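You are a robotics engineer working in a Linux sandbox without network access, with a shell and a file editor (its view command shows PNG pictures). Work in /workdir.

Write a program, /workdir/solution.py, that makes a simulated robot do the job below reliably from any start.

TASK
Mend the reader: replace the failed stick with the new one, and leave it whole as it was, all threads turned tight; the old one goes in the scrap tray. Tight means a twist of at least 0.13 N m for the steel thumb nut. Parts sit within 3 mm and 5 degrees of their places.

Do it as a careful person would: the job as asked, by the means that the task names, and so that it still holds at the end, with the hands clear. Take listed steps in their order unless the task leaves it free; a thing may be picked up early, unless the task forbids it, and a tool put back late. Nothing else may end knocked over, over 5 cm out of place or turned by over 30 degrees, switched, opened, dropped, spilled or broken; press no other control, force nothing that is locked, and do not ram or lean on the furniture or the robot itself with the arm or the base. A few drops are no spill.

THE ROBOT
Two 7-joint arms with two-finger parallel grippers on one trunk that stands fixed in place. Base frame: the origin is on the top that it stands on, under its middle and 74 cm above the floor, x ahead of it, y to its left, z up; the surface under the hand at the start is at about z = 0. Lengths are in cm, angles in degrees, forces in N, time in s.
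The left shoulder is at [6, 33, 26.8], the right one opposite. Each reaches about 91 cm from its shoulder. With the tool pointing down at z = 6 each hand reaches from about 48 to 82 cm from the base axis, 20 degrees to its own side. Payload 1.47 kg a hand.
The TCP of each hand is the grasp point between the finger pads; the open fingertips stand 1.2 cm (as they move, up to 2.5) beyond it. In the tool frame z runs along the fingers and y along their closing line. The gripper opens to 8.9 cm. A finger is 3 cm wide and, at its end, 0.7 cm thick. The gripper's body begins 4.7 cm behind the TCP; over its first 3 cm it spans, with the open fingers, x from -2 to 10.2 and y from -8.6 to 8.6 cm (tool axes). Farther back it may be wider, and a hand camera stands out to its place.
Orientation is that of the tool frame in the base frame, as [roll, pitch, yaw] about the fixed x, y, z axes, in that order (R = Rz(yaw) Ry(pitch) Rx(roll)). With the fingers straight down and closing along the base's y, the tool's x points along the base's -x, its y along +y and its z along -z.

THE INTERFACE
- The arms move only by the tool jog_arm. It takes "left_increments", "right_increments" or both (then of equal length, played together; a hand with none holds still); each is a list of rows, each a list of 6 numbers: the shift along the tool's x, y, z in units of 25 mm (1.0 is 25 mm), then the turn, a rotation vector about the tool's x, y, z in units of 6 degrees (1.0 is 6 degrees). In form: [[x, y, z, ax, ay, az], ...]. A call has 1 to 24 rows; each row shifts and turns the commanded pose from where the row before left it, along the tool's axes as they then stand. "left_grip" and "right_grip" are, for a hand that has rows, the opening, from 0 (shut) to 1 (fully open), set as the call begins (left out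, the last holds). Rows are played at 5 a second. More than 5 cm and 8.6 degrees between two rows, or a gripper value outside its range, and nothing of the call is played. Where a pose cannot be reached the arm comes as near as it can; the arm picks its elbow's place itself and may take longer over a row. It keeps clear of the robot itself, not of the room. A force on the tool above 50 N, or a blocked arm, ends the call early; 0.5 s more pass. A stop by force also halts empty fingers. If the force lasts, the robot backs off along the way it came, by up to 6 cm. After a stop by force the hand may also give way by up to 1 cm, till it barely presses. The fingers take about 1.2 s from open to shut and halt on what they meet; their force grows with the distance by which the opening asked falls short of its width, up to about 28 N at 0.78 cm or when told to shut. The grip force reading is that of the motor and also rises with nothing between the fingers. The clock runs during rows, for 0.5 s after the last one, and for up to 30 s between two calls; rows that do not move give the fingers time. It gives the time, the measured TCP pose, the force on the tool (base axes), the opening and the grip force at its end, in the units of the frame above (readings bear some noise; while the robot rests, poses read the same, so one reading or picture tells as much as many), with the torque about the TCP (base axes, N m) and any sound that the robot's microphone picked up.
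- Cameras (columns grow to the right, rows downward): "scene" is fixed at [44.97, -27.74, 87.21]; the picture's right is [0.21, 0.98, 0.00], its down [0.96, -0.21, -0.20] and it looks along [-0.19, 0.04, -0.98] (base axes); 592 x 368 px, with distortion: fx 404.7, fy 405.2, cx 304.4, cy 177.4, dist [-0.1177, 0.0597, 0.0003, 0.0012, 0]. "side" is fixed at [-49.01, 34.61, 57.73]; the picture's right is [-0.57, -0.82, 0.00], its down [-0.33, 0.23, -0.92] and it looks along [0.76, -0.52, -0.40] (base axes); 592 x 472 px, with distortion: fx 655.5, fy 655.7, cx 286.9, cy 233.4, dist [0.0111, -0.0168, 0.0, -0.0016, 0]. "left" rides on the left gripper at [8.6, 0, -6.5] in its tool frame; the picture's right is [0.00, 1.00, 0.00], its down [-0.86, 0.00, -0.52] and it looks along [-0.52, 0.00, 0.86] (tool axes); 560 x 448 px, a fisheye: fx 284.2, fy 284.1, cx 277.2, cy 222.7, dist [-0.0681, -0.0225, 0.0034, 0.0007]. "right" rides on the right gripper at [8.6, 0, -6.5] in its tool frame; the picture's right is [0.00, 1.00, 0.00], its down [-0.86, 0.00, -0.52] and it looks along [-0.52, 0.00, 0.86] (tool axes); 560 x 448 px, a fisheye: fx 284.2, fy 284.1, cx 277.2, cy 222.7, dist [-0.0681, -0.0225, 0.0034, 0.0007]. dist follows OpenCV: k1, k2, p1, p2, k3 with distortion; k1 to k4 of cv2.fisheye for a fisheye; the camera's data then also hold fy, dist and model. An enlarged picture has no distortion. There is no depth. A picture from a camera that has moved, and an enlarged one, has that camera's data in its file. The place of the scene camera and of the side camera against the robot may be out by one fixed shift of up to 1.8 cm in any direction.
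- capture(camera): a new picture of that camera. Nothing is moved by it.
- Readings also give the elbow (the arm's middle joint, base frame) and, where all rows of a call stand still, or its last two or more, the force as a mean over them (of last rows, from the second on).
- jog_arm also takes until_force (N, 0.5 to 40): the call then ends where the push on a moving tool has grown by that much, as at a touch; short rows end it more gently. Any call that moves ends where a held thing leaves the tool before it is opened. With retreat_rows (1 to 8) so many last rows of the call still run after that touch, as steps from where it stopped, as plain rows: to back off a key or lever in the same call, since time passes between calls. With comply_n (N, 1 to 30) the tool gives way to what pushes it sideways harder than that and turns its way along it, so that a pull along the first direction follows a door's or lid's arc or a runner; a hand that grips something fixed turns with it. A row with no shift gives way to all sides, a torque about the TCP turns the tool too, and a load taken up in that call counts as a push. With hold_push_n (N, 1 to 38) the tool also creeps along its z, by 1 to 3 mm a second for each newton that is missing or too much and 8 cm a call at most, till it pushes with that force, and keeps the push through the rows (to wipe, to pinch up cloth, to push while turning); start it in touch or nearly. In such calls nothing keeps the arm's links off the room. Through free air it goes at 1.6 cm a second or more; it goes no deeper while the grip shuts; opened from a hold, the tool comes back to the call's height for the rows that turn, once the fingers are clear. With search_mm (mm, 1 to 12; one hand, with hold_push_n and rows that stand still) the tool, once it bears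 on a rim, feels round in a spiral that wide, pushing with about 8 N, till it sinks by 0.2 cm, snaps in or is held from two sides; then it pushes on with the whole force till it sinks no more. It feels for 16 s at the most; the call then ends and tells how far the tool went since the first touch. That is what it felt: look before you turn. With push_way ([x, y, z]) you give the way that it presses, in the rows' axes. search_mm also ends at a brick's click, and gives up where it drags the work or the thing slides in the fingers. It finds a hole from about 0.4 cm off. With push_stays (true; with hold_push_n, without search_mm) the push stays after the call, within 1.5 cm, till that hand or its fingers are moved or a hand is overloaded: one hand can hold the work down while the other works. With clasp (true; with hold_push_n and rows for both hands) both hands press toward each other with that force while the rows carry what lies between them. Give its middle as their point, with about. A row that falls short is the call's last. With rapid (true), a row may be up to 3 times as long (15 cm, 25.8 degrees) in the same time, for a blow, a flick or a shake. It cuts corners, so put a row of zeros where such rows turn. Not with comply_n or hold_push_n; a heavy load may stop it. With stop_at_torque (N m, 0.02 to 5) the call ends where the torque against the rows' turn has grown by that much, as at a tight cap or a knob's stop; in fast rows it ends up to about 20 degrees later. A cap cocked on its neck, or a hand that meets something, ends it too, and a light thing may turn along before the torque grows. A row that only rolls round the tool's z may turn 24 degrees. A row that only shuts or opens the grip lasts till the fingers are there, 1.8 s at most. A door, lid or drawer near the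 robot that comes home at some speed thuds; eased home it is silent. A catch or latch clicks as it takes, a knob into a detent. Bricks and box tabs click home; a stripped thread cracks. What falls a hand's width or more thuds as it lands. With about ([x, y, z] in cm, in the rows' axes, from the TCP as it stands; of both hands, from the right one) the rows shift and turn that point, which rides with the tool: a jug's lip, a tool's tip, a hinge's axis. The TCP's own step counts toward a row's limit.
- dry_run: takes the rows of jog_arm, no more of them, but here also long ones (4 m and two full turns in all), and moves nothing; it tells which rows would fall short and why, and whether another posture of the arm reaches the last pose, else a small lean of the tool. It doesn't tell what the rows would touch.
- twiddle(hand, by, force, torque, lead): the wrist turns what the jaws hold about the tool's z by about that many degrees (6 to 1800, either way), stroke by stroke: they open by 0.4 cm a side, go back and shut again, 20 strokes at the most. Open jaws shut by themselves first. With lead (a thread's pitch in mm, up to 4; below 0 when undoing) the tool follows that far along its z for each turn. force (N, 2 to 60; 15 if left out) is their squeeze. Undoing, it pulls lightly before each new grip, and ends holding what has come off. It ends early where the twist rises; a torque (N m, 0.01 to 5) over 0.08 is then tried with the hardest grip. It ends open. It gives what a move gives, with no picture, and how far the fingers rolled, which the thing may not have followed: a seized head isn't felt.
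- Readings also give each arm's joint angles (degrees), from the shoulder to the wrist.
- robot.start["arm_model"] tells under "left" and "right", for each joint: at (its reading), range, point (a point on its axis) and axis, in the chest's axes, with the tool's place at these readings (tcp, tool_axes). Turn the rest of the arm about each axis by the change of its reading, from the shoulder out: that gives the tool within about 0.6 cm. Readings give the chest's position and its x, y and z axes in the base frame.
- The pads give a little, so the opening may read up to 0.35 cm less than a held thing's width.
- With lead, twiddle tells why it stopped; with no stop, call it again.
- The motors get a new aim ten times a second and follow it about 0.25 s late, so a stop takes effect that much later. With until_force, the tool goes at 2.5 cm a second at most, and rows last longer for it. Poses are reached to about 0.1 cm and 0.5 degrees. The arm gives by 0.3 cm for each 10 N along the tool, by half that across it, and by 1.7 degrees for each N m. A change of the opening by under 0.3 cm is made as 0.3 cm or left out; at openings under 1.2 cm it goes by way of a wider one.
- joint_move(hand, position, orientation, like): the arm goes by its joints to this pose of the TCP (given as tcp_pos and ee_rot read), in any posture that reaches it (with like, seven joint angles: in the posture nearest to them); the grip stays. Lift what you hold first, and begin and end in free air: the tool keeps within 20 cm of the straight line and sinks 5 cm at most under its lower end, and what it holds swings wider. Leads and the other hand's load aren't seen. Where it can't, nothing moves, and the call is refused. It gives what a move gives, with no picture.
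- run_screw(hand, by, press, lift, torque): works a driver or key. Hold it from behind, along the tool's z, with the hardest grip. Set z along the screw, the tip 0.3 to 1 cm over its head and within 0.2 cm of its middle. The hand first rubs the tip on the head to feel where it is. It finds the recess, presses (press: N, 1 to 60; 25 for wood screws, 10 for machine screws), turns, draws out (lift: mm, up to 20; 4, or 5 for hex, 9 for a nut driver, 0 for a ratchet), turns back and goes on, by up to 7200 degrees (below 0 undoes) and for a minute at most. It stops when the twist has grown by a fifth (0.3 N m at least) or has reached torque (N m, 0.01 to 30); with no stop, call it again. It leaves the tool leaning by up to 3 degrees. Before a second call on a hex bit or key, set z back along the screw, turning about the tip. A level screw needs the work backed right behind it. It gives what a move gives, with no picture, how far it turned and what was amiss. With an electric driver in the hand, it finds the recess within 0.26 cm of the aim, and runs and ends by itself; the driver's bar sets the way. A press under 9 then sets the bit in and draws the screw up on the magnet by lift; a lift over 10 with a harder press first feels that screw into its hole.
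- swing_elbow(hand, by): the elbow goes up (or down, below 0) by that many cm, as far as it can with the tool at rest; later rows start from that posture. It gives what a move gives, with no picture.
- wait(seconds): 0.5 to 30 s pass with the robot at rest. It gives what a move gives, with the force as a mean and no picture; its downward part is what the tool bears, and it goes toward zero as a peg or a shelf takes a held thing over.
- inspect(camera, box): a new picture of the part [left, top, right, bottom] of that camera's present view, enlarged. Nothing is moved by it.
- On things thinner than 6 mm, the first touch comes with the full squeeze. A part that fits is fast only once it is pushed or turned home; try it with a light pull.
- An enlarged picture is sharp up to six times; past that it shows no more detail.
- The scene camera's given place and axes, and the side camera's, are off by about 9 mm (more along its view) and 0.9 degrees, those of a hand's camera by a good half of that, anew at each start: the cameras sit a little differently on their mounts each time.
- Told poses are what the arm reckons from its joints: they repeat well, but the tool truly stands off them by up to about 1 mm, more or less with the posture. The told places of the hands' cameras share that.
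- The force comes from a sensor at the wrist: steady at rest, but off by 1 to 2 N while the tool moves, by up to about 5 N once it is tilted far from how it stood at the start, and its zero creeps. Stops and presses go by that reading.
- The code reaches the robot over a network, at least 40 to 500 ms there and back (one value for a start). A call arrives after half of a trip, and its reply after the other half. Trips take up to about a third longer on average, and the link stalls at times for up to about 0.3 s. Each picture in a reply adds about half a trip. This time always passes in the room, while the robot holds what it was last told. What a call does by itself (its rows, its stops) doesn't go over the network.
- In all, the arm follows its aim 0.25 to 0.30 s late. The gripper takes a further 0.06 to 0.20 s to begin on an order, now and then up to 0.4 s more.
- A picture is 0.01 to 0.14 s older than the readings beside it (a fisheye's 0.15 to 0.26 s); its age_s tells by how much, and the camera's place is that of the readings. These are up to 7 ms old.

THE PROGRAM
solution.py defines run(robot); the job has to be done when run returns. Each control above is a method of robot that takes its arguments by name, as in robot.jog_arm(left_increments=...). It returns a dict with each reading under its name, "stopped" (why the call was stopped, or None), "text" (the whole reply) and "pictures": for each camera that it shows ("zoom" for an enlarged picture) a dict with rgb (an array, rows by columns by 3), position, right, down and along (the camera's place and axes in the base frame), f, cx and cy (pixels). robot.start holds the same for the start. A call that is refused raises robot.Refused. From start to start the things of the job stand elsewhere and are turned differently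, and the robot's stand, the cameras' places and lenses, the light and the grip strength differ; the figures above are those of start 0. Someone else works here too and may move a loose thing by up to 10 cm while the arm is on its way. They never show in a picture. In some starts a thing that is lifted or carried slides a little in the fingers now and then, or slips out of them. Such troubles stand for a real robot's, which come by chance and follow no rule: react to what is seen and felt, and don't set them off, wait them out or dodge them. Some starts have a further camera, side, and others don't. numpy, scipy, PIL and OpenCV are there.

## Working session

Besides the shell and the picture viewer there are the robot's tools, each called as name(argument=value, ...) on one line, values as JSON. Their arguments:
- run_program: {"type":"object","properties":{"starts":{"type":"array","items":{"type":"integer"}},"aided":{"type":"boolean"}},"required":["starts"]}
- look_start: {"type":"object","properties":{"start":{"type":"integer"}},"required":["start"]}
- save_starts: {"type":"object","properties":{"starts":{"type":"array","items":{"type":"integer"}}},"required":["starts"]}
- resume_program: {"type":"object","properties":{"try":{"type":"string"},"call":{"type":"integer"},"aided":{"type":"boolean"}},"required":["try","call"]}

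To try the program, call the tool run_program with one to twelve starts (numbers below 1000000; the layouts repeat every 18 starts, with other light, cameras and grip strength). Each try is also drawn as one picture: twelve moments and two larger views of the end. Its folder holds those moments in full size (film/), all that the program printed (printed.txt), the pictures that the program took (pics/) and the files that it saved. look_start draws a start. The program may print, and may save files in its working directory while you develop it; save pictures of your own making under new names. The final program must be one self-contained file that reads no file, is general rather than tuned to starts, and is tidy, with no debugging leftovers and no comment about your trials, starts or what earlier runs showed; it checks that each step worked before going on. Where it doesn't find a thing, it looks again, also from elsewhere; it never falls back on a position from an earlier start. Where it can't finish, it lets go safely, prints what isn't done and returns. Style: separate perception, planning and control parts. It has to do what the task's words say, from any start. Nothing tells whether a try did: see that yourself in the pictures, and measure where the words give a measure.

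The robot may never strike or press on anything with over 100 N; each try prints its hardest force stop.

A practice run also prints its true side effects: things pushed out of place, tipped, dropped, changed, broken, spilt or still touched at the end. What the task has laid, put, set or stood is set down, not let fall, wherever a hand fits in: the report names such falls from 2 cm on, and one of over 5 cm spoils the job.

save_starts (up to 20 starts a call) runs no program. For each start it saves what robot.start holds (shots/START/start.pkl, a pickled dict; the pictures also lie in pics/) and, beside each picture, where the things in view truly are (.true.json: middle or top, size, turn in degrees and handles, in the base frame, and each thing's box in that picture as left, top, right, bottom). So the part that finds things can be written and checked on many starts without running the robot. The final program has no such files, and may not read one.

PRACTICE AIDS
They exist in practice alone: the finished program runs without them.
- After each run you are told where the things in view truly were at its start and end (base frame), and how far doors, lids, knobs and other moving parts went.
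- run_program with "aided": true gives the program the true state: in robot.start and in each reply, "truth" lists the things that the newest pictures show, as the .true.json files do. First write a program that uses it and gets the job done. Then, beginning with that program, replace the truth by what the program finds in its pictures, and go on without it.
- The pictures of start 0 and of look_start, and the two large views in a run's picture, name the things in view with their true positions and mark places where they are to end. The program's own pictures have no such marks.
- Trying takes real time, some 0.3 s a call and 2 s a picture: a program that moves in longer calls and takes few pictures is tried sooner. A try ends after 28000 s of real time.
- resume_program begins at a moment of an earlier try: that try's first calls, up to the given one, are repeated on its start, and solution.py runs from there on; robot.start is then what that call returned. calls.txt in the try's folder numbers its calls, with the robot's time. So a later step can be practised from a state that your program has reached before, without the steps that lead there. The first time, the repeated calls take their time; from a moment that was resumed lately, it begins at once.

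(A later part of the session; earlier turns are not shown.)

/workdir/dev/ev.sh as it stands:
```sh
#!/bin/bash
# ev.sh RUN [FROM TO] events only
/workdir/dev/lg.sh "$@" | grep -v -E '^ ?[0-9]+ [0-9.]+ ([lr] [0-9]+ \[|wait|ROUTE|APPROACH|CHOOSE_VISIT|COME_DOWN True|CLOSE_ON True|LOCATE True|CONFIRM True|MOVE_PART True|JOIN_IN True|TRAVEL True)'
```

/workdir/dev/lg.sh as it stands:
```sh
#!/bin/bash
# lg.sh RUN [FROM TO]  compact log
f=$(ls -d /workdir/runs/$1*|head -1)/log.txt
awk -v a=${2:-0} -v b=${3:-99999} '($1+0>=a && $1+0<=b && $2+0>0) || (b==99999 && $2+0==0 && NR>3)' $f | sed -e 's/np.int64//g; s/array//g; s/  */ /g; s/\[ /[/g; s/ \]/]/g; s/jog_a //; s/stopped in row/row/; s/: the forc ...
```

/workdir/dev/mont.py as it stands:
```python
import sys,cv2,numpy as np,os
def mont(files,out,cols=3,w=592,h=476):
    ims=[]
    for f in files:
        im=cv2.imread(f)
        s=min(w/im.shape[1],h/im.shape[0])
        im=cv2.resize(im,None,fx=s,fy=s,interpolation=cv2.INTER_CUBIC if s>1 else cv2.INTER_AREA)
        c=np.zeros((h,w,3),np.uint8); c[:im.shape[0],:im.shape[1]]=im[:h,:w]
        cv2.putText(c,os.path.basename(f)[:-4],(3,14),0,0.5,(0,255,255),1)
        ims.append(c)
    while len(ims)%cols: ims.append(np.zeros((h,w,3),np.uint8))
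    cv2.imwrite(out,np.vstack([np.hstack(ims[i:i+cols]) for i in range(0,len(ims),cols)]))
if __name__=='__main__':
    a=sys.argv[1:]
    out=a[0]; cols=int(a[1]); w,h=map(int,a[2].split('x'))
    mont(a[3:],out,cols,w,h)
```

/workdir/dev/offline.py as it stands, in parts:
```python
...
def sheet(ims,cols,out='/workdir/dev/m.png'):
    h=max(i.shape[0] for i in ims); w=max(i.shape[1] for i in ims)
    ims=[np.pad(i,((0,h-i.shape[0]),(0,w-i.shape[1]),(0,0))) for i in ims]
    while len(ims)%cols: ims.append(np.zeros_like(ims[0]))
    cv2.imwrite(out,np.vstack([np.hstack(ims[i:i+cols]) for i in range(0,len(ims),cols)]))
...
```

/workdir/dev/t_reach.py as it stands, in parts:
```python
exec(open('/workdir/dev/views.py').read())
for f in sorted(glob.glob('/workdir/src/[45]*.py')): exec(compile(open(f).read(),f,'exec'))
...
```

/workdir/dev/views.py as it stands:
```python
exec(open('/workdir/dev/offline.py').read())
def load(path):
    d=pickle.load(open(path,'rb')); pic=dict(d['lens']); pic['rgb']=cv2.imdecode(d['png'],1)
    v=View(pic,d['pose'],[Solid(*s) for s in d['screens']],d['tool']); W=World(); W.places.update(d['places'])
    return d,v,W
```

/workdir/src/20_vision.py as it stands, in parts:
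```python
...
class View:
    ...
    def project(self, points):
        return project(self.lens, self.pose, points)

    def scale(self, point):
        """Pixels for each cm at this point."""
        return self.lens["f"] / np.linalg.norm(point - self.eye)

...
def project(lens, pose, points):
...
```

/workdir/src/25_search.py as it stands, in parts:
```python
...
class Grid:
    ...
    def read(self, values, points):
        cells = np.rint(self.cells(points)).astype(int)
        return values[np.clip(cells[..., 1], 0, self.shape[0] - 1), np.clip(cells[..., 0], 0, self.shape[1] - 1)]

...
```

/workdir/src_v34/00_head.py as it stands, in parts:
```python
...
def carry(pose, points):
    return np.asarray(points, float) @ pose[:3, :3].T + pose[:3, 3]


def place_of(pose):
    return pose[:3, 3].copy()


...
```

```bash
cd /workdir && echo ---60 && dev/ev.sh 037_start60 758 830 | cut -c1-170 | head -50; dev/lg.sh 037_start60 828 990 | grep -E "torque" | awk 'NR%8==1' | cut -c1-220 | head -12
```

```text
---60
 758 1411.4 REFIT first nut on reader True rating 0.95 moved [-0.1 0.06 0 0 -0.02 0] ERR [0.05 -0.01 -0.07] yaw 62.9 tilt 0
 758 1411.4 ===== 19 put the second nut on
 761 1416.3 RATE second nut right 0.97 [38.62 -6.7 0] yaw -25.1 moved [-0.01 -0.01 0 0 0 0] ERR [0.02 0 -0.05] yaw -58.1 tilt 0
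 766 1428.3 INJECT DROP second nut [32.75 0.91 6.02]
 771 1434.4 FAIL in travel the second nut slipped out of the fingers
 771 1434.4 FAIL in move_part the second nut slipped out of the fingers
 771 1434.4 PRINT Trouble: the second nut slipped out of the fingers; looking for it.
 774 1437.9 SEARCH_FALLEN second nut [32.76 0.91] 8 [([27.9, 2.2, 0.6], 180), ([22.6, -0.9, 3.5], 0)]
 775 1437.9 FALLEN first nut 1 0.94 [27.95 2.17 -0.15] yaw -10.1 lean 2.3 ERR [0.03 -0.03 -0.2] yaw -18.1 tilt 180
 775 1437.9 FALLEN first nut 1 0.94 [27.96 2.18 -0.13] yaw 2.2 lean 2.3 ERR [0.04 -0.02 -0.18] yaw -5.8 tilt 180
 775 1437.9 FALLEN first nut 1 0.60 [28.14 2.19 1.51] yaw 126.1 lean 107.2 ERR [0.26 0.51 0.75] yaw -61.9 tilt 180
 777 1437.9 FALLEN first nut 1 0.42 [26.61 2.5 5.5] yaw 15.0 lean 16.8 ERR [-1.45 0.3 5.43] yaw 7.0 tilt 180
 777 1437.9 FALLEN first nut 1 0.56 [28.34 2.87 0.48] yaw 60.5 lean 69.6 ERR [0.19 0.22 0.07] yaw 52.5 tilt 180
 778 1437.9 FALLEN first nut 1 0.93 [27.96 2.18 -0.12] yaw 10.5 lean 2.3 ERR [0.04 -0.02 -0.17] yaw 2.5 tilt 180
 781 1449.5 FALLEN first nut 2 0.91 [27.91 2.32 0.04] yaw -8.4 lean 4.2 ERR [0.03 0.08 -0.01] yaw -16.4 tilt 180
 781 1449.5 FALLEN first nut 2 0.91 [27.92 2.33 0.05] yaw -2.4 lean 4.2 ERR [0.03 0.09 -0.01] yaw -10.4 tilt 180
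 781 1449.5 FALLEN first nut 2 0.14 [27.81 1.89 0.57] yaw 119.3 lean 109.6 ERR [0.05 0.19 -0.21] yaw -68.7 tilt 180
 781 1449.5 FIND_FALLEN second nut cpu 8.3
 784 1460.0 FALLEN first nut 3 0.86 [27.9 2.31 0.05] yaw -166.4 lean 3.2 ERR [0.02 0.08 0] yaw 5.6 tilt 180
 791 1479.3 REFIT second nut on right True rating 0.71 moved [-0.09 -0.01 -0.1 0.01 0.74 0] ERR [-0.05 0.06 -0.04] yaw 5.9 tilt 177
 795 1486.5 SET_DOWN True
 798 1489.4 REFIT second nut on None True rating 0.98 moved [0.06 -0.04 0 0 -0.02 0] ERR [-0.05 -0.02 -0.05] yaw 5.9 tilt 180
 801 1494.0 RATE second nut right 0.98 [32.6 -3.84 0] yaw -85.1 moved [0.02 0.05 0 0 0 0] ERR [0 -0.04 -0.05] yaw -24.1 tilt 180
 808 1512.5 RATE reader right 0.56 [17.95 5.68 -0.04] yaw -56.1 moved [0 -0.13 -0.04 -0.05 -0.03 -0.99] ERR [-0.05 -0.02 -0.09] yaw -1.1 tilt 0
 810 1512.5 RATE reader right 0.14 [21.35 17.02 -0.09] yaw -0.1 moved [0.3 -0.43 -0.09 -0.02 0.01 -0.06] ERR [3.35 11.32 -0.14] yaw 54.9 tilt 0
 811 1512.5 RATE reader right 0.09 [24.43 12.28 0.02] yaw 0.2 moved [-0.22 -0.07 0.02 -0.05 -0.02 0.16] ERR [6.43 6.58 -0.03] yaw 55.2 tilt 0
 812 1512.5 RATE reader right 0.13 [19.1 17.06 -0.02] yaw -0.2 moved [0.18 -0.38 -0.02 0.02 0.04 3.79] ERR [1.1 11.36 -0.07] yaw 54.8 tilt 0
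 813 1512.5 REFIT second nut on right True rating 0.97 moved [-0.11 -0.02 -0.1 0.04 -0.5 0] ERR [0.08 -0.06 -0.07] yaw -24.1 tilt 180
 819 1526.5 THREAD_ON True
 820 1527.8 SLIDE_ON True
 823 1530.6 RATE reader right 0.55 [18.09 5.76 -0.02] yaw -55.1 moved [0.01 0.16 -0.02 -0.03 -0.1 0.99] ERR [0.09 0.06 -0.07] yaw -0.1 tilt 0
 825 1530.6 RATE reader right 0.18 [21.71 12.08 0.02] yaw -0.2 moved [0.77 -0.49 0.02 -0.04 0.02 -0.23] ERR [3.71 6.38 -0.03] yaw 54.8 tilt 0
 826 1530.6 RATE reader right 0.17 [20.95 16.89 0.01] yaw -0.1 moved [0.01 -0.49 0.01 0 0 -0.06] ERR [2.95 11.19 -0.04] yaw 54.9 tilt 0
 827 1530.6 RATE reader right 0.12 [24.55 12.07 -0.02] yaw -0.3 moved [-0.88 -0.27 -0.02 0.01 -0.01 3.71] ERR [6.55 6.37 -0.07] yaw 54.7 tilt 0
 828 1530.6 REFIT second nut on reader True rating 0.61 moved [0.25 0.01 0 0 -0.01 0] ERR [-0.04 0.23 0.42] yaw -21.1 tilt 180
 828 1530.6 ===== 20 tighten the second nut
 838 1545.6 r 13 [0 0 0 0 0 47.] torque=0.22 grip=1.1 -> [13.52, 12.23, 5.76] [-179.9, 0.3, 101.3] F [-1.5, -2.0, 1.1] T [-0.1, 0.04, 0.04] w 2.18 
 854 1572.6 r 3 [0 0 0 0 0 47.] torque=0.22 grip=1.7 -> [13.53, 12.31, 5.72] [-179.9, 0.2, 101.4] F [-0.1, 0.1, 0.3] T [-0.02, 0.0, 0.04] w 2.15 
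 870 1599.6 r 3 [0 0 0 0 0 47.] torque=0.22 grip=1.7 -> [13.56, 12.32, 5.73] [180.0, 0.2, 101.5] F [-0.3, 0.2, 0.1] T [-0.03, 0.0, 0.04] w 2.18 
 886 1627.6 r 3 [0 0 0 0 0 47.] torque=0.22 grip=1.7 -> [13.55, 12.28, 5.72] [-179.9, 0.2, 101.3] F [0.3, -0.1, 0.3] T [-0.01, 0.04, 0.04] w 2.11 
 902 1654.7 r 3 [0 0 0 0 0 47.] torque=0.22 grip=1.7 -> [13.52, 12.28, 5.74] [180.0, 0.2, 101.1] F [-0.2, 0.1, 0.4] T [-0.03, -0.01, 0.05] w 2.18 
 918 1684.0 r 13 [0 0 0 0 0 47.] torque=0.22 grip=1.1 -> [13.52, 12.32, 5.76] [179.9, 0.3, 101.2] F [-0.2, 0.2, 0.6] T [-0.02, 0.0, 0.04] w 2.11 
 934 1726.5 r 13 [0 0 0 0 0 47.] torque=0.22 grip=1.1 -> [13.48, 12.28, 5.77] [179.9, 0.1, 101.1] F [-0.2, 0.1, 0.5] T [-0.04, -0.01, 0.04] w 2.18 
 950 1769.0 r 13 [0 0 0 0 0 47.] torque=0.17 grip=1.1 -> [13.48, 12.29, 5.72] [179.8, 0.3, 101.5] F [-0.1, 0.1, 0.2] T [-0.01, 0.01, 0.04] w 2.15 
 966 1812.0 r 13 [0 0 0 0 0 47.] torque=0.17 grip=1.1 -> [13.53, 12.33, 5.75] [180.0, 0.2, 101.4] F [0.1, 0.2, 0.1] T [-0.02, 0.04, 0.05] w 2.18 
```

```bash
cd /workdir && cat dev/raw.py | head -20; python3 - <<'EOF'
exec(open('/workdir/dev/views.py').read())
ims=[]
for p in ('037_start60/v_0761','037_start60/v_0801','037_start60/v_0798','037_start60/v_0758','037_start60/v_0828','037_start60/v_0813'):
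    d,v,W=load(f'runs/{p}.pkl'); c=v.project(carry(d['result'],[(0,0,.6)]))[0]; r=int(2.0*v.scale(place_of(d['result'])))
    im=cv2.getRectSubPix(v.rgb[:,:,::-1].copy(),(2*r,2*r),tuple(map(float,c))); im=cv2.resize(im,(330,330),interpolation=cv2.INTER_CUBIC); cv2.putText(im,p[-4:],(3,16),0,.6,(0,255,255),2); ims.append(im)
sheet(ims,3)
EOF
echo ---38; dev/ev.sh 037_start38 602 760 | grep -v "RATE reader right 0.[0-3]\|RATE reader left 0.[0-3]" | cut -c1-150 | grep -v "FALLEN first nut 1 0.[45]" | head -70
```

```text
import sys,pickle,cv2
for a in sys.argv[1:]:
    run,n=a.split(':'); d=pickle.load(open(f'/workdir/runs/{run}/v_{int(n):04d}.pkl','rb')); cv2.imwrite(f'/tmp/raw_{run}_{n}.png',cv2.imdecode(d['png'],1)[:,:,::-1])
---38
 602 1141.1 REFIT hood on reader True rating 0.97 moved [0.01 0 0.01 0 0.02 -0.02] ERR [-0.03 0.01 0] yaw -0.0 tilt 0
 602 1141.1 ===== 17 put the first nut on
 605 1146.8 RATE first nut left 0.98 [36.39 -9.35 0] yaw 49.2 moved [-0.01 0.03 0 0 0 0] ERR [-0.01 0.05 -0.05] yaw -32.8 tilt 0
 612 1161.7 FAIL in travel the first nut slipped out of the fingers
 612 1161.7 FAIL in move_part the first nut slipped out of the fingers
 612 1161.7 PRINT Trouble: the first nut slipped out of the fingers; looking for it.
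 615 1165.3 SEARCH_FALLEN first nut [24.06 -7.58] 7 [([43.8, -0.5, 0.6], 0), ([30.7, -10.0, 1.1], 90)]
 618 1165.3 FALLEN first nut 1 0.61 [31.03 -9.37 0.77] yaw 34.3 lean 12.6 ERR [0.22 0.68 0.2] yaw 42.3 tilt 90
 618 1165.3 FALLEN first nut 1 0.71 [30.9 -9.65 0.56] yaw 172.7 lean 90.1 ERR [0.13 -0.19 -0.54] yaw 0.7 tilt 90
 620 1165.3 FALLEN first nut 1 0.61 [28.49 -6.67 5.11] yaw 118.9 lean 98.5 ERR [-2.62 3.69 3.93] yaw -53.1 tilt 90
 622 1180.1 joint l 1 [0 0 0 0 0 0] -> [30.19, -8.44, 33.97] [-179.9, 0.1, 115.2] F [1.6, -0.2, 0.6] T [0.02, 0.25, 0.01] w 3.2 q [112 0 -53 98 0 81 1
 624 1183.8 FALLEN first nut 2 0.51 [30.91 -9.69 0.45] yaw 173.4 lean 90.3 ERR [0.13 -0.24 -0.66] yaw 1.4 tilt 90
 624 1183.8 FALLEN first nut 2 0.55 [31.14 -9.69 -0.08] yaw 39.5 lean 15.2 ERR [0.31 0.36 -0.64] yaw 47.5 tilt 90
 624 1183.8 FALLEN first nut 2 0.30 [31.03 -9.22 0.05] yaw 4.5 lean 48.2 ERR [0.26 0.38 -0.68] yaw 12.5 tilt 90
 624 1183.8 FIND_FALLEN first nut cpu 9.0
 630 1210.3 FALLEN first nut 3 0.52 [30.9 -9.73 -0.07] yaw 169.8 lean 8.9 ERR [0.16 0.34 -0.62] yaw -2.2 tilt 90
 630 1210.3 LOCATE MOVED
 634 1227.1 FALLEN first nut 3 0.49 [30.91 -9.82 -0.11] yaw -65.8 lean 14.5 ERR [0.14 0.06 -0.68] yaw -57.8 tilt 90
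 634 1227.1 FAIL in locate the first nut is not where it fell
 634 1227.1 FAIL in move_part the first nut is not where it fell
 634 1227.1 PRINT Trouble: the first nut is not where it fell; looking for it.
 637 1233.1 SEARCH_FALLEN first nut [30.9 -9.73] 7 [([43.8, -0.5, 0.6], 0), ([30.7, -10.0, 1.1], 90)]
 638 1233.1 FALLEN first nut 1 0.66 [30.71 -10.3 0.59] yaw -0.1 lean 12.3 ERR [0.06 -0.19 0.03] yaw 7.9 tilt 90
 638 1233.1 FALLEN first nut 1 0.69 [30.72 -10.3 0.6] yaw -15.5 lean 12.0 ERR [0.06 -0.19 0.03] yaw -7.5 tilt 90
 638 1233.1 FALLEN first nut 1 0.94 [30.69 -10.5 1.15] yaw -11.1 lean 89.8 ERR [0.08 0.05 0.05] yaw -3.1 tilt 90
 640 1233.1 FALLEN first nut 1 0.71 [24.59 -9.77 5.71] yaw 145.5 lean 83.8 ERR [-5.74 0.63 4.67] yaw -26.5 tilt 90
 641 1233.1 FALLEN first nut 1 0.69 [23.62 -9.4 5.] yaw 166.8 lean 85.0 ERR [-6.72 1.01 3.95] yaw -5.2 tilt 90
 641 1233.1 FALLEN first nut 1 0.75 [23.92 -9.64 4.86] yaw 178.7 lean 85.1 ERR [-6.42 0.77 3.81] yaw 6.7 tilt 90
 642 1233.1 FALLEN first nut 1 0.80 [24.61 -9.84 5.77] yaw -134.8 lean 83.7 ERR [-5.73 0.57 4.73] yaw 53.2 tilt 90
 645 1248.2 FALLEN first nut 2 0.81 [30.71 -10.52 1.21] yaw -9.5 lean 89.9 ERR [0.09 0.02 0.11] yaw -1.5 tilt 90
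 645 1248.2 FALLEN first nut 2 0.42 [30.71 -10.35 0.69] yaw -13.4 lean 12.9 ERR [0.06 -0.24 0.13] yaw -5.4 tilt 90
 645 1248.2 FALLEN first nut 2 0.53 [30.66 -10.3 0.62] yaw -6.6 lean 40.7 ERR [0.07 0.04 -0.07] yaw 1.4 tilt 90
 645 1248.2 FIND_FALLEN first nut cpu 10.5
 648 1258.1 FALLEN first nut 3 0.90 [30.71 -10.51 1.07] yaw 170.0 lean 90.2 ERR [0.09 0.03 -0.03] yaw -2.0 tilt 90
 655 1274.5 REFIT first nut on left True rating 0.96 moved [-0.15 0 0.09 0 0.38 0] ERR [0.02 0.2 -0.05] yaw 24.6 tilt 140
 659 1281.6 SET_DOWN True
 662 1284.7 REFIT first nut on None False rating 0.25 moved [-0.08 -0.11 0 0 -0.01 0] ERR [-0.34 0.69 -0.05] yaw 17.0 tilt 180
 665 1289.9 SEARCH_FALLEN first nut [15.39 12.65] 8 [([43.8, -0.5, 0.6], 0), ([15.6, 12.0, 0.6], 180)]
 666 1289.9 FALLEN first nut 1 0.89 [15.68 12.05 -0.1] yaw -9.9 lean 2.9 ERR [0.07 0.07 -0.15] yaw 78.1 tilt 180
 666 1289.9 FALLEN first nut 1 0.86 [15.69 12.06 -0.13] yaw -3.0 lean 2.9 ERR [0.07 0.08 -0.18] yaw 85.0 tilt 180
 666 1289.9 FALLEN first nut 1 0.73 [16.15 11.12 1.26] yaw -54.7 lean 76.5 ERR [0.21 -0.46 0.79] yaw 33.3 tilt 180
 669 1289.9 FALLEN first nut 1 0.84 [15.69 12.08 -0.15] yaw 0.0 lean 2.8 ERR [0.06 0.1 -0.2] yaw 88.0 tilt 180
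 671 1289.9 FALLEN first nut 1 0.70 [23.17 23.8 0.64] yaw -5.2 lean 21.3 ERR [7.66 11.98 0.56] yaw 82.8 tilt 180
 673 1289.9 FALLEN first nut 1 0.82 [17.62 22.93 0.67] yaw -2.5 lean 47.2 ERR [2.02 11.33 0.44] yaw 85.5 tilt 180
 675 1307.4 FALLEN first nut 2 0.90 [15.68 12. 0] yaw 1.4 lean 3.3 ERR [0.06 0.03 -0.06] yaw 89.4 tilt 180
 675 1307.4 FALLEN first nut 2 0.90 [15.68 12. -0.01] yaw 3.0 lean 3.3 ERR [0.06 0.03 -0.06] yaw -89.0 tilt 180
 675 1307.4 FALLEN first nut 2 0.22 [16.08 11.5 0.27] yaw -49.6 lean 70.9 ERR [0.14 -0.11 -0.15] yaw 38.4 tilt 180
 675 1307.4 FIND_FALLEN first nut cpu 11.9
 677 1318.8 joint l 1 [0 0 0 0 0 0] -> [-35.63, 56.99, 33.96] [-179.8, 0.1, 150.0] F [1.6, 0.4, 0.0] T [-0.07, 0.25, 0.0] w 3.16 q [-131 0 -19 98 0 82
 681 1325.0 REFUSED joint_move it found no way there; nothing moved
 682 1326.6 joint r 1 [0 0 0 0 0 0] -> [-35.57, -57.02, 33.96] [-180.0, 0.1, -150.2] F [2.2, -0.3, -1.0] T [0.03, 0.32, 0.01] w 3.2 q [-135 0 -15 98 0
 683 1326.6 REFUSED joint_move it found no way there; nothing moved
 688 1348.0 joint r 1 [0 0 0 0 0 0] -> [15.57, 12.16, 33.97] [180.0, 0.2, 153.0] F [2.0, -0.3, -0.8] T [0.02, 0.3, 0.02] w 3.2 q [75 -3 3 102 0 81 -75
 690 1351.6 RATE first nut right 0.96 [15.55 12.01 0] yaw 153.0 moved [0.11 0.06 0 0 0 0] ERR [-0.05 0.01 -0.05] yaw 61.0 tilt 180
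 697 1365.8 FAIL in travel the first nut slipped out of the fingers
 697 1365.8 FAIL in move_part the first nut slipped out of the fingers
 697 1365.8 PRINT Trouble: the first nut slipped out of the fingers; looking for it.
 700 1370.5 SEARCH_FALLEN first nut [19.85 5.69] 8 [([43.8, -0.5, 0.6], 0), ([15.6, 12.1, 2.7], 180)]
 701 1370.5 FALLEN first nut 1 0.81 [19.25 8.21 -0.23] yaw -15.7 lean 1.8 ERR [3.66 -3.9 -2.38] yaw 72.3 tilt 180
 701 1370.5 FALLEN first nut 1 0.87 [19.31 8.22 -0.19] yaw 11.2 lean 2.8 ERR [3.69 -3.89 -2.34] yaw -80.8 tilt 180
 701 1370.5 FALLEN first nut 1 0.63 [19.14 8.19 1.24] yaw 105.3 lean 101.6 ERR [3.77 -3.42 -1.57] yaw 13.3 tilt 180
 702 1370.5 FALLEN first nut 1 0.82 [19.21 8.19 -0.26] yaw -3.9 lean 2.7 ERR [3.63 -3.92 -2.41] yaw 84.1 tilt 180
 703 1370.5 FALLEN first nut 1 0.92 [19.19 8.24 -0.14] yaw 26.1 lean 3.9 ERR [3.63 -3.88 -2.29] yaw -65.9 tilt 180
 704 1370.5 FALLEN first nut 1 0.63 [33.86 6.11 4.46] yaw -55.9 lean 95.7 ERR [-10.25 6.16 3.81] yaw 42.1 tilt 0
 705 1370.5 FALLEN first nut 1 0.88 [19.26 8.24 -0.17] yaw -1.7 lean 2.0 ERR [3.67 -3.88 -2.32] yaw 86.3 tilt 180
 706 1370.5 FALLEN first nut 1 0.88 [19.26 8.24 -0.18] yaw -3.9 lean 2.0 ERR [3.67 -3.88 -2.33] yaw 84.1 tilt 180
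 707 1370.5 FALLEN first nut 1 0.73 [29.59 4.09 4.47] yaw -164.4 lean 52.8 ERR [-13.88 4.3 4.2] yaw -66.4 tilt 0
 707 1370.5 FALLEN first nut 1 0.75 [33.09 2.48 5.55] yaw 144.9 lean 90.1 ERR [-11.07 2.56 4.95] yaw 62.9 tilt 0
 709 1386.9 FALLEN first nut 2 0.90 [19.18 8.3 0.06] yaw 22.9 lean 4.7 ERR [3.62 -3.82 -2.09] yaw -69.1 tilt 180
 709 1386.9 FALLEN first nut 2 0.00 [17.93 12.03 -0.71] yaw 103.8 lean 84.8 ERR [2.33 -0.62 -3.36] yaw 11.8 tilt 180
```

View /workdir/dev/m.png

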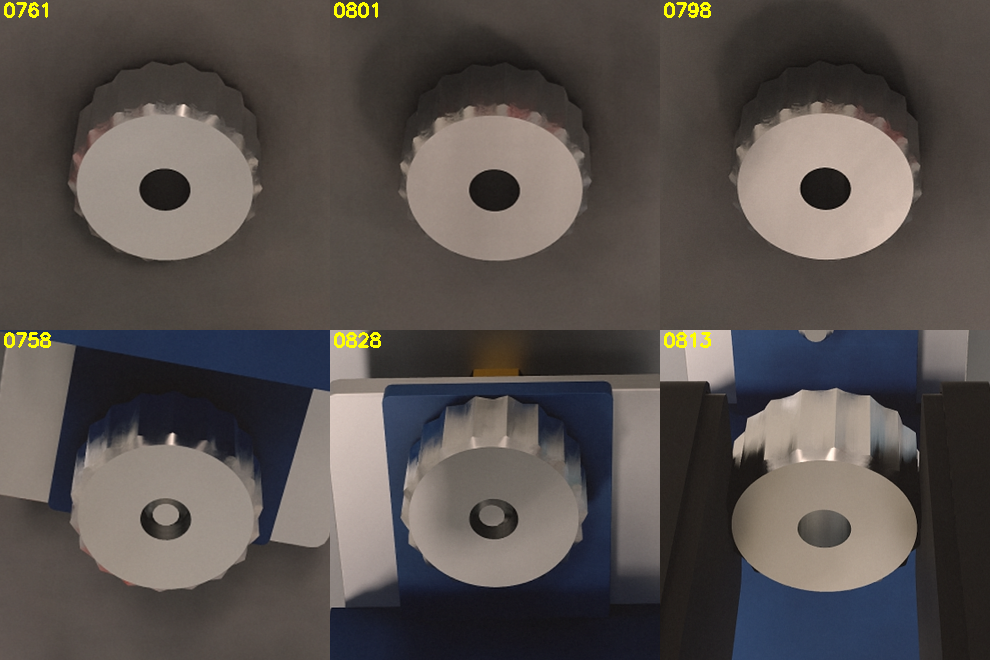

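```bash
cd /workdir && dev/lg.sh 037_start38 728 782 | grep -v "ROUTE\|APPROACH\|TRAVEL\|CHOOSE" | cut -c1-190 | sed -E 's/T \[([^,]*), ([^,]*), /T[/' | head -75
```

```text
 728 1430.3 r 11 [-1. 0.24 -0.16 0.06 0.23 30.32] -> [36.12, -9.41, 7.31] [179.8, 0.2, 138.6] F [1.9, -0.7, -0.7] T[0.01] w 3.2 
 729 1430.3 RATE first nut right 0.98 [36.13 -9.44 0] yaw 139.0 moved [0.03 0.03 0 0 0 0] ERR [-0.07 -0.04 -0.05] yaw 85.0 tilt 180
 729 1430.3 LOCATE True
 730 1432.6 r 6 [0.01 -0.03 2.09 0.05 0.04 -0.12] force=6 -> [36.09, -9.47, 5.26] [179.8, 0.2, 138.6] F [2.0, -0.6, -0.8] T[0.01] w 3.2 
 731 1435.0 r 8 [0 0.01 2.41 0.06 0.06 -0.12] force=5 -> [36.13, -9.49, 2.86] [179.9, 0.2, 139.1] F [2.0, -0.5, -0.7] T[0.01] w 3.2 
 731 1435.0 COME_DOWN True
 732 1436.5 r 1 [0 0 0 0 0 0] grip=1.1 -> [36.13, -9.49, 2.86] [179.9, 0.2, 139.1] F [1.9, -0.6, -0.8] T[0.01] w 2.2 
 732 1436.5 CLOSE_ON True
 733 1439.3 r 10 [-0.02 -0.02 -2.22 -0.05 -0.1 -0.06] force=9 -> [36.07, -9.47, 5.06] [179.9, 0.2, 139.1] F [1.9, -0.6, -1.3] T[0.01] w 2.2 
 734 1445.1 r 24 [3.03 -10.01 -4.24 0.24 -0.36 90.11] -> [24.06, -7.53, 9.21] [180.0, 0.2, 48.9] F [1.9, -0.6, -1.1] T[0.02] w 2.2 q [49 -17 6 159 3 38 4] 
 735 1445.1 RATE reader right 0.76 [29.19 -1.5 -0.01] yaw -130.8 moved [0.05 -0.07 -0.01 -0.03 -0.1 0.21] ERR [-0.11 0 -0.06] yaw 0.2 tilt 0
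 735 1445.1 LOCATE True
 736 1445.1 REFIT first nut on right True rating 0.98 moved [-0.14 0 -0.11 0.02 -0.38 0] ERR [-0.11 -0.12 -0.11] yaw 85.9 tilt 180
 737 1447.5 r 4 [0.12 -0.03 2.02 0.18 -0.43 -0.23] -> [24.05, -7.5, 7.27] [179.9, 0.7, 49.4] F [2.0, -0.8, -1.0] T[0.02] w 2.2 
 738 1450.4 r 11 [0.01 0 0.89 0 0 0] force=4.5 -> [24.05, -7.55, 6.34] [179.9, 0.7, 49.4] F [1.9, -0.7, -1.3] T[0.01] w 2.2 
 738 1450.4 THREAD_ON True
 739 1451.6 r 2 [0 0 0.06 0 0 0] force=7 -> [24.06, -7.52, 6.23] [179.9, 0.7, 49.4] F [1.8, -0.8, -1.2] T[0.01] w 2.2 
 739 1451.6 SLIDE_ON True
 740 1452.8 r 1 [0 0 0 0 0 0] grip=3.2 -> [24.06, -7.53, 6.23] [179.9, 0.7, 49.4] F [1.9, -0.7, -0.9] T[0.01] w 3.2 
 741 1454.3 r 4 [-0.05 0.01 -4.5 0 0 0] -> [24.03, -7.55, 10.76] [180.0, 0.7, 49.4] F [2.1, -0.6, -1.1] T[0.01] w 3.2 
 742 1454.3 RATE reader right 0.55 [29.18 -1.51 -0.01] yaw -130.8 moved [0.02 0 -0.01 0.05 -0.06 0.03] ERR [-0.12 -0.01 -0.06] yaw 0.2 tilt 0
 744 1454.3 RATE reader right 0.78 [29.2 -1.53 -0.02] yaw -130.8 moved [0.02 0.03 -0.02 0.46 -0.15 -2.77] ERR [-0.11 -0.02 -0.07] yaw 0.2 tilt 0
 744 1454.3 LOCATE True
 745 1454.3 REFIT first nut on reader True rating 0.74 moved [0.32 -0.08 0 0 0 0] ERR [0.13 0.22 0.45] yaw 84.2 tilt 180
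 745 1454.3 CONFIRM True
 745 1454.3 MOVE_PART True cpu 1.9
 745 1454.3 ===== 18 tighten the first nut
 746 1457.4 r 1 [0 0 0 0 0 0] grip=3.2 -> [24.03, -7.55, 10.74] [180.0, 0.7, 49.4] F [2.1, -0.7, -1.0] T[0.0] w 3.2 
 747 1459.5 r 6 [-0.08 -0.06 0.03 -0.42 0.56 0.15] -> [23.94, -7.49, 10.74] [179.5, -0.1, 49.1] F [2.1, -0.8, -1.0] T[0.01] w 3.2 
 748 1459.5 RATE reader right 0.56 [29.18 -1.51 -0.01] yaw -130.7 moved [-0.01 -0.03 -0.01 -0.03 -0.04 0.03] ERR [-0.12 -0.01 -0.06] yaw 0.3 tilt 0
 750 1459.5 RATE reader right 0.82 [29.21 -1.54 -0.04] yaw -130.8 moved [0 0 -0.04 0.46 -0.17 -2.79] ERR [-0.1 -0.02 -0.09] yaw 0.2 tilt 0
 750 1459.5 LOCATE True
 751 1463.5 r 7 [-0.01 -0.02 2.62 0.03 -0.09 -23.52] force=6 -> [23.96, -7.5, 8.09] [179.6, 0.4, 72.2] F [2.2, -0.6, -0.9] T[0.01] w 3.2 
 752 1465.6 r 7 [0 0 2.39 0.01 0.02 -0.15] force=5 -> [23.95, -7.52, 5.68] [179.6, 0.3, 72.7] F [2.0, -0.7, -1.0] T[0.02] w 3.2 
 752 1465.6 COME_DOWN True
 753 1468.8 r 13 [0 0 0 0 0 47.] torque=0.22 grip=1.1 -> [24.01, -7.53, 5.68] [179.5, 0.3, 47.1] F [2.5, -0.8, -1.0] T[-0.11] w 2.16 STOP row 9 (right hand): the torque grew by 
 754 1470.6 r 3 [0 0 0 0 0 -25.61] grip=2.7 -> [23.98, -7.55, 5.65] [179.6, 0.6, 73.2] F [2.1, -1.0, -0.9] T[-0.01] w 2.64 
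 755 1472.5 r 13 [0 0 0 0 0 47.] torque=0.22 grip=1.1 -> [23.98, -7.51, 5.66] [179.5, 0.6, 69.2] F [2.4, -1.1, -1.0] T[-0.06] w 2.2 STOP row 4 (right hand): the torque grew by t
 755 1472.5 RUN_DOWN True
 756 1473.8 r 1 [0 0 0 0 0 0] grip=3.2 -> [23.98, -7.51, 5.65] [179.5, 0.6, 69.2] F [1.9, -0.8, -1.1] T[0.0] w 3.2 
 757 1475.7 r 5 [-0.05 0.04 -4.5 0 0 0] -> [23.96, -7.51, 10.15] [179.5, 0.5, 69.2] F [1.7, -0.7, -1.2] T[0.02] w 3.2 
 758 1475.7 RATE reader right 0.88 [29.18 -1.54 -0.04] yaw -130.5 moved [0.02 -0.01 -0.04 0.32 -0.08 0.28] ERR [-0.12 -0.03 -0.09] yaw 0.5 tilt 0
 758 1475.7 LOCATE True
 759 1475.7 REFIT first nut on reader True rating 0.94 moved [-0.04 0 0 0.01 0 0] ERR [-0.05 -0.14 -0.08] yaw -74.5 tilt 180
 759 1475.7 ===== 19 put the second nut on
 760 1477.8 r 1 [0 0 0 0 0 0] grip=3.2 -> [23.97, -7.5, 10.13] [179.5, 0.6, 69.2] F [1.7, -0.7, -1.2] T[0.02] w 3.2 
 761 1483.4 r 23 [-2.33 17.04 2.88 0 1.03 -99.86] -> [43.71, -0.41, 7.26] [-180.0, 0.1, 169.4] F [1.9, -0.6, -1.2] T[0.01] w 3.2 q [41 18 0 121 0 40 -128] 
 762 1483.4 RATE second nut right 0.02 [43.75 -0.5 0] yaw 169.1 moved [0 0 0 0 0 0] ERR [1.05 -6.5 -0.05] yaw 82.1 tilt 0
 764 1483.4 RATE second nut right 0.98 [42.54 5.98 0] yaw 169.1 moved [-0.07 -0.1 0 0 0 0] ERR [-0.16 -0.02 -0.05] yaw 82.1 tilt 0
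 764 1483.4 LOCATE MOVED
 765 1485.9 r 1 [0 0 0 0 0 0] grip=3.2 -> [43.73, -0.41, 7.3] [-180.0, 0.1, 169.3] F [2.0, -0.8, -1.1] T[0.01] w 3.2 
 766 1488.4 r 8 [2.38 6.1 -0.03 0 0.04 0.14] -> [42.51, 6.0, 7.32] [-180.0, 0.1, 169.3] F [2.0, -1.0, -1.0] T[0.02] w 3.2 q [47 24 0 113 0 44 -122] 
 767 1488.4 RATE second nut right 0.97 [42.61 6.01 0] yaw 169.1 moved [-0.06 -0.04 0 0 0 0] ERR [-0.09 0.01 -0.05] yaw 82.1 tilt 0
 767 1488.4 LOCATE True
 768 1490.7 r 6 [-0.07 0.04 2.1 0 0.03 0.07] force=6 -> [42.61, 6.1, 5.25] [-180.0, 0.1, 169.3] F [1.8, -0.9, -1.0] T[0.01] w 3.2 
 769 1493.0 r 8 [0 -0.03 2.41 0 0.03 0.07] force=5 -> [42.62, 6.08, 2.85] [-179.9, 0.1, 168.8] F [1.8, -0.8, -0.8] T[0.01] w 3.2 
 769 1493.0 COME_DOWN True
 770 1494.6 r 1 [0 0 0 0 0 0] grip=1.1 -> [42.62, 6.08, 2.87] [-179.9, 0.1, 168.8] F [1.8, -0.7, -0.7] T[0.02] w 2.16 
 770 1494.6 CLOSE_ON True
 771 1497.4 r 10 [0 0.03 -2.22 0.05 -0.05 0.13] force=9 -> [42.67, 6.05, 5.07] [180.0, 0.1, 168.8] F [1.8, -0.7, -1.4] T[0.01] w 2.16 
 772 1503.1 r 24 [1.48 -6.62 -4.17 -0.1 -0.42 119.31] -> [34.35, 4.57, 9.31] [179.9, 0.2, 49.8] F [2.1, -0.7, -1.3] T[0.01] w 2.16 q [66 12 -13 127 4 42 0] 
 773 1503.1 RATE reader right 0.84 [29.27 -1.55 0.02] yaw -130.7 moved [-0.05 0.07 0.02 0 0.05 -0.19] ERR [-0.03 -0.05 -0.03] yaw 0.3 tilt 0
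 773 1503.1 LOCATE True
 774 1503.1 REFIT second nut on right True rating 0.97 moved [-0.14 0 -0.14 -0.02 -0.11 0] ERR [-0.14 -0.15 -0.15] yaw 81.8 tilt 0
 775 1505.5 r 4 [0.19 0.14 1.95 0.27 0.03 0.28] -> [34.56, 4.57, 7.33] [179.9, 0.2, 49.3] F [1.9, -0.7, -1.2] T[0.01] w 2.16 
 776 1508.4 r 11 [0 0 0.89 0 0 0] force=4.5 -> [34.55, 4.55, 6.37] [179.9, 0.3, 49.3] F [1.8, -0.6, -1.2] T[0.02] w 2.16 
 776 1508.4 THREAD_ON True
 777 1509.6 r 2 [0 0 0.03 0 0 0] force=7 -> [34.55, 4.55, 6.39] [179.9, 0.2, 49.3] F [1.9, -0.7, -1.3] T[0.02] w 2.16 
 777 1509.6 SLIDE_ON True
 778 1511.0 r 1 [0 0 0 0 0 0] grip=3.2 -> [34.55, 4.55, 6.38] [179.9, 0.2, 49.3] F [1.9, -0.6, -1.0] T[0.02] w 3.16 
 779 1512.7 r 5 [-0.02 0.01 -4.5 0 0 0] -> [34.53, 4.59, 10.84] [179.9, 0.2, 49.3] F [2.0, -0.8, -1.1] T[0.02] w 3.16 
 780 1512.7 RATE reader right 0.82 [29.25 -1.55 0.01] yaw -130.8 moved [0.02 -0.01 0.01 0.03 0.05 -0.14] ERR [-0.05 -0.05 -0.04] yaw 0.2 tilt 0
 780 1512.7 LOCATE True
 781 1512.7 REFIT second nut on reader True rating 0.93 moved [0.01 -0.03 0 0 -0.02 0] ERR [-0.09 -0.01 0.06] yaw 79.2 tilt 0
 781 1512.7 CONFIRM True
```

```bash
cd /workdir && dev/lg.sh 037_start60 813 838 | grep -v "ROUTE\|APPROACH\|TRAVEL\|CHOOSE\|RATE" | cut -c1-190 | head -24; ls runs/037_start38 | grep -v "^o_\|^v_\|^state"
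```

```text
 813 1512.5 REFIT second nut on right True rating 0.97 moved [-0.11 -0.02 -0.1 0.04 -0.5 0] ERR [0.08 -0.06 -0.07] yaw -24.1 tilt 180
 814 1516.0 r 4 [0.13 -0.1 2.05 -0.26 -0.49 1.] -> [13.45, 12.33, 7.09] [179.9, 0.2, 123.8] F [0.3, 0.1, -0.1] T [-0.04, 0.04, 0.03] w 2.18 
 815 1518.3 r 11 [0 0 0.87 0 0 0] force=4.5 -> [13.46, 12.42, 6.67] [179.8, 0.2, 123.8] F [0.2, 0.5, 0.6] T [-0.06, 0.02, 0.04] w 2.18 STOP row 8 (right hand) touch
 816 1519.5 wait ([-0.3, 0.5, 1.8], [-0.08, -0.02, -0.02]) ([0.1, 0.4, 0.5], [-0.07, 0.02, 0.04]) 
 817 1524.0 r 19 [0 0 0.2 0 0 0] -> [13.47, 12.26, 6.4] [180.0, 0.4, 123.8] F [0.4, -2.6, -0.4] T [-0.11, 0.01, 0.04] w 2.18 
 818 1525.0 r 2 [-0.14 -0.08 0.07 0.2 -0.2 0] -> [13.47, 12.26, 6.41] [180.0, 0.4, 123.8] F [0.2, -0.5, 0.4] T [-0.06, 0.02, 0.04] w 2.18 
 819 1526.5 r 4 [0 0 0.19 0 0 0] force=4.5 -> [13.46, 12.25, 6.3] [180.0, 0.4, 123.8] F [0.2, 0.0, 0.0] T [-0.05, 0.03, 0.04] w 2.18 
 819 1526.5 THREAD_ON True
 820 1527.8 r 3 [0 0 0.18 0 0 0] force=7 -> [13.45, 12.24, 6.09] [180.0, 0.4, 123.8] F [0.0, 0.0, 0.1] T [-0.04, 0.01, 0.03] w 2.18 
 820 1527.8 SLIDE_ON True
 821 1529.1 r 1 [0 0 0 0 0 0] grip=3.2 -> [13.45, 12.25, 6.09] [-179.5, 0.6, 123.8] F [0.1, 0.2, 0.4] T [-0.04, 0.02, 0.04] w 3.2 
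 822 1530.6 r 4 [-0.04 -0.01 -4.5 0 0 0] -> [13.48, 12.27, 10.58] [-179.7, 0.6, 123.8] F [-0.1, 0.1, 0.1] T [-0.04, -0.01, 0.04] w 3.2 
 827 1530.6 LOCATE True cpu 1.2
 828 1530.6 REFIT second nut on reader True rating 0.61 moved [0.25 0.01 0 0 -0.01 0] ERR [-0.04 0.23 0.42] yaw -21.1 tilt 180
 828 1530.6 CONFIRM True cpu 1.2
 828 1530.6 MOVE_PART True cpu 3.3
 828 1530.6 ===== 20 tighten the second nut
 829 1533.6 r 1 [0 0 0 0 0 0] grip=3.2 -> [13.47, 12.27, 10.56] [-179.7, 0.6, 123.8] F [0.0, 0.2, 0.1] T [-0.05, 0.01, 0.04] w 3.2 
 830 1535.6 r 6 [0.03 0.07 -0.13 -0.21 0.43 -1.09] -> [13.52, 12.31, 10.65] [-179.9, -0.1, 124.8] F [0.0, 0.1, 0.3] T [-0.03, 0.02, 0.03] w 3.2 
 835 1535.6 LOCATE True cpu 1.2
 836 1539.6 r 7 [-0.01 -0.02 2.6 -0.01 -0.03 -23.54] force=6 -> [13.52, 12.27, 8.09] [-179.8, -0.1, 148.1] F [-0.2, 0.2, 0.4] T [-0.04, -0.02, 0.03] w 3.2 
 837 1541.9 r 8 [0.01 0.01 2.4 -0.04 -0.05 -0.09] force=5 -> [13.53, 12.28, 5.78] [-179.8, -0.1, 148.1] F [0.0, 0.2, 0.3] T [-0.05, 0.0, 0.05] w 3.2 
 837 1541.9 COME_DOWN True
 838 1545.6 r 13 [0 0 0 0 0 47.] torque=0.22 grip=1.1 -> [13.52, 12.23, 5.76] [-179.9, 0.3, 101.3] F [-1.5, -2.0, 1.1] T [-0.1, 0.04, 0.04] w 2.18 
calls.txt
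film
film.png
floor.png
log.txt
pics
printed.txt
solution.py
start.pkl
```

```bash
cd /workdir && dev/ev.sh 037_start37 175 205 | cut -c1-150 | grep -v "1 0.[45]" | head -24; dev/ev.sh 037_start63 385 401 | cut -c1-150| grep -v "1 0.[45]"| head -14; ls runs/037_start37/o_020[0-4]* runs/037_start63/o_0[34][09]* | tail -12; python3 dev/mont.py dev/m.png 2 480x384 $(ls runs/037_start37/o_*.jpg | tail -2) $(ls runs/037_start63/o_*.jpg | tail -2)
```

```text
 175 385.7 FAIL in travel the first nut slipped out of the fingers
 175 385.7 FAIL in move_part the first nut slipped out of the fingers
 175 385.7 PRINT Trouble: the first nut slipped out of the fingers; looking for it.
 178 390.5 SEARCH_FALLEN first nut [37.9 0.63] 7 [([36.5, 3.9, 3.5], 0), ([36.3, -18.6, 1.1], 90)]
 179 390.5 FALLEN first nut 1 0.79 [36.47 4.04 3.02] yaw 1.4 lean 4.7 ERR [-0.02 0.09 0.07] yaw -61.6 tilt 0
 180 390.5 FALLEN first nut 1 0.85 [36.56 4.02 3.02] yaw 14.6 lean 5.1 ERR [0.02 0.08 0.07] yaw -48.4 tilt 0
 180 390.5 FALLEN first nut 1 0.67 [34.05 5.94 3.08] yaw -23.7 lean 96.2 ERR [-1.96 1.79 -0.48] yaw -86.7 tilt 0
 185 405.2 FALLEN first nut 2 0.00 [36.55 3.98 2.88] yaw 10.8 lean 6.4 ERR [0.01 0.03 -0.07] yaw -52.2 tilt 0
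 185 405.2 FALLEN first nut 2 0.14 [33.69 5.69 1.16] yaw -80.1 lean 96.0 ERR [-2.32 1.54 -2.4] yaw 36.9 tilt 0
 185 405.2 FALLEN first nut 2 0.10 [35.7 6.31 5.18] yaw -5.2 lean 7.9 ERR [-0.77 2.34 2.22] yaw -68.2 tilt 0
 188 417.7 FALLEN first nut 2 0.68 [36.54 3.96 3.03] yaw 10.8 lean 2.5 ERR [0.03 0.05 0.08] yaw -52.2 tilt 0
 188 417.7 FALLEN first nut 2 0.29 [33.87 5.82 2.1] yaw 10.4 lean 96.2 ERR [-2.15 1.67 -1.46] yaw -52.6 tilt 0
 188 417.7 FALLEN first nut 2 0.19 [35.01 5.55 2.8] yaw 9.7 lean 12.5 ERR [-1.41 1.73 -0.16] yaw -53.3 tilt 0
 188 417.7 FIND_FALLEN first nut cpu 9.7
 191 429.7 FALLEN first nut 3 0.00 [36.56 3.96 2.99] yaw 67.0 lean 3.5 ERR [0.03 0.05 0.04] yaw 4.0 tilt 0
 191 429.7 FAIL in locate the first nut is not where it fell
 191 429.7 FAIL in move_part the first nut is not where it fell
 191 429.7 PRINT Trouble: the first nut is not where it fell; looking for it.
 194 435.5 SEARCH_FALLEN first nut [36.54 3.96] 7 [([36.5, 3.9, 3.5], 0), ([36.3, -18.6, 1.1], 90)]
 195 435.5 FALLEN first nut 1 0.88 [36.6 3.98 3.12] yaw 0.9 lean 3.3 ERR [0.07 0.07 0.17] yaw -62.1 tilt 0
 195 435.5 FALLEN first nut 1 0.66 [36.55 4.26 4.69] yaw 45.7 lean 106.0 ERR [0.57 0.33 1.04] yaw -17.3 tilt 0
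 196 435.5 FALLEN first nut 1 0.92 [36.57 3.97 3.07] yaw 10.9 lean 3.2 ERR [0.04 0.06 0.11] yaw -52.1 tilt 0
 201 450.3 FALLEN first nut 2 0.00 [36.52 3.93 2.94] yaw 15.2 lean 3.0 ERR [0 0.02 -0.01] yaw -47.8 tilt 0
 201 450.3 FALLEN first nut 2 0.26 [35.24 5.52 2.62] yaw -1.0 lean 21.2 ERR [-1.06 1.65 -0.37] yaw -64.0 tilt 0
 385 726.8 ===== 9 put the plug aside
 389 737.9 FAIL in travel the plug slipped out of the fingers
 389 737.9 FAIL in move_part the plug slipped out of the fingers
 389 737.9 PRINT Trouble: the plug slipped out of the fingers; looking for it.
 392 742.4 SEARCH_FALLEN plug [14.65 -11.02] 12 [([16.5, -13.0, 0.8], 90)]
 393 742.4 FALLEN plug 1 0.91 [16.34 -12.87 0.99] yaw 69.0 lean 88.5 ERR [-0.04 -0.06 0.2] yaw 36.0 tilt 90
 400 758.6 FALLEN plug 2 0.53 [16.36 -12.88 0.79] yaw 63.5 lean 89.6 ERR [-0.02 -0.06 0] yaw 30.5 tilt 90
 400 758.6 FALLEN plug 2 0.46 [17.09 -13.04 0.95] yaw 165.2 lean 143.6 ERR [0.48 -0.12 -0.02] yaw -47.8 tilt 90
 400 758.6 FALLEN plug 2 0.00 [17.63 -13.06 -2.73] yaw -33.6 lean 32.0 ERR [1.22 0.01 -3.34] yaw -66.6 tilt 90
 400 758.6 FALLEN plug 2 0.00 [17.68 -13.02 -2.66] yaw 5.5 lean 28.9 ERR [1.27 0.05 -3.27] yaw -27.5 tilt 90
 400 758.6 FIND_FALLEN plug cpu 12.6
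 400 758.6 FAIL in move_part the fingers can't get at the plug where it lies
 400 758.6 PRINT Trouble: the fingers can't get at the plug where it lies; beginning the step again.
runs/037_start37/o_0201.jpg
runs/037_start37/o_0204.jpg
runs/037_start63/o_0304.jpg
runs/037_start63/o_0393.jpg
runs/037_start63/o_0394.jpg
runs/037_start63/o_0395.jpg
runs/037_start63/o_0396.jpg
runs/037_start63/o_0397.jpg
runs/037_start63/o_0398.jpg
runs/037_start63/o_0400.jpg
```

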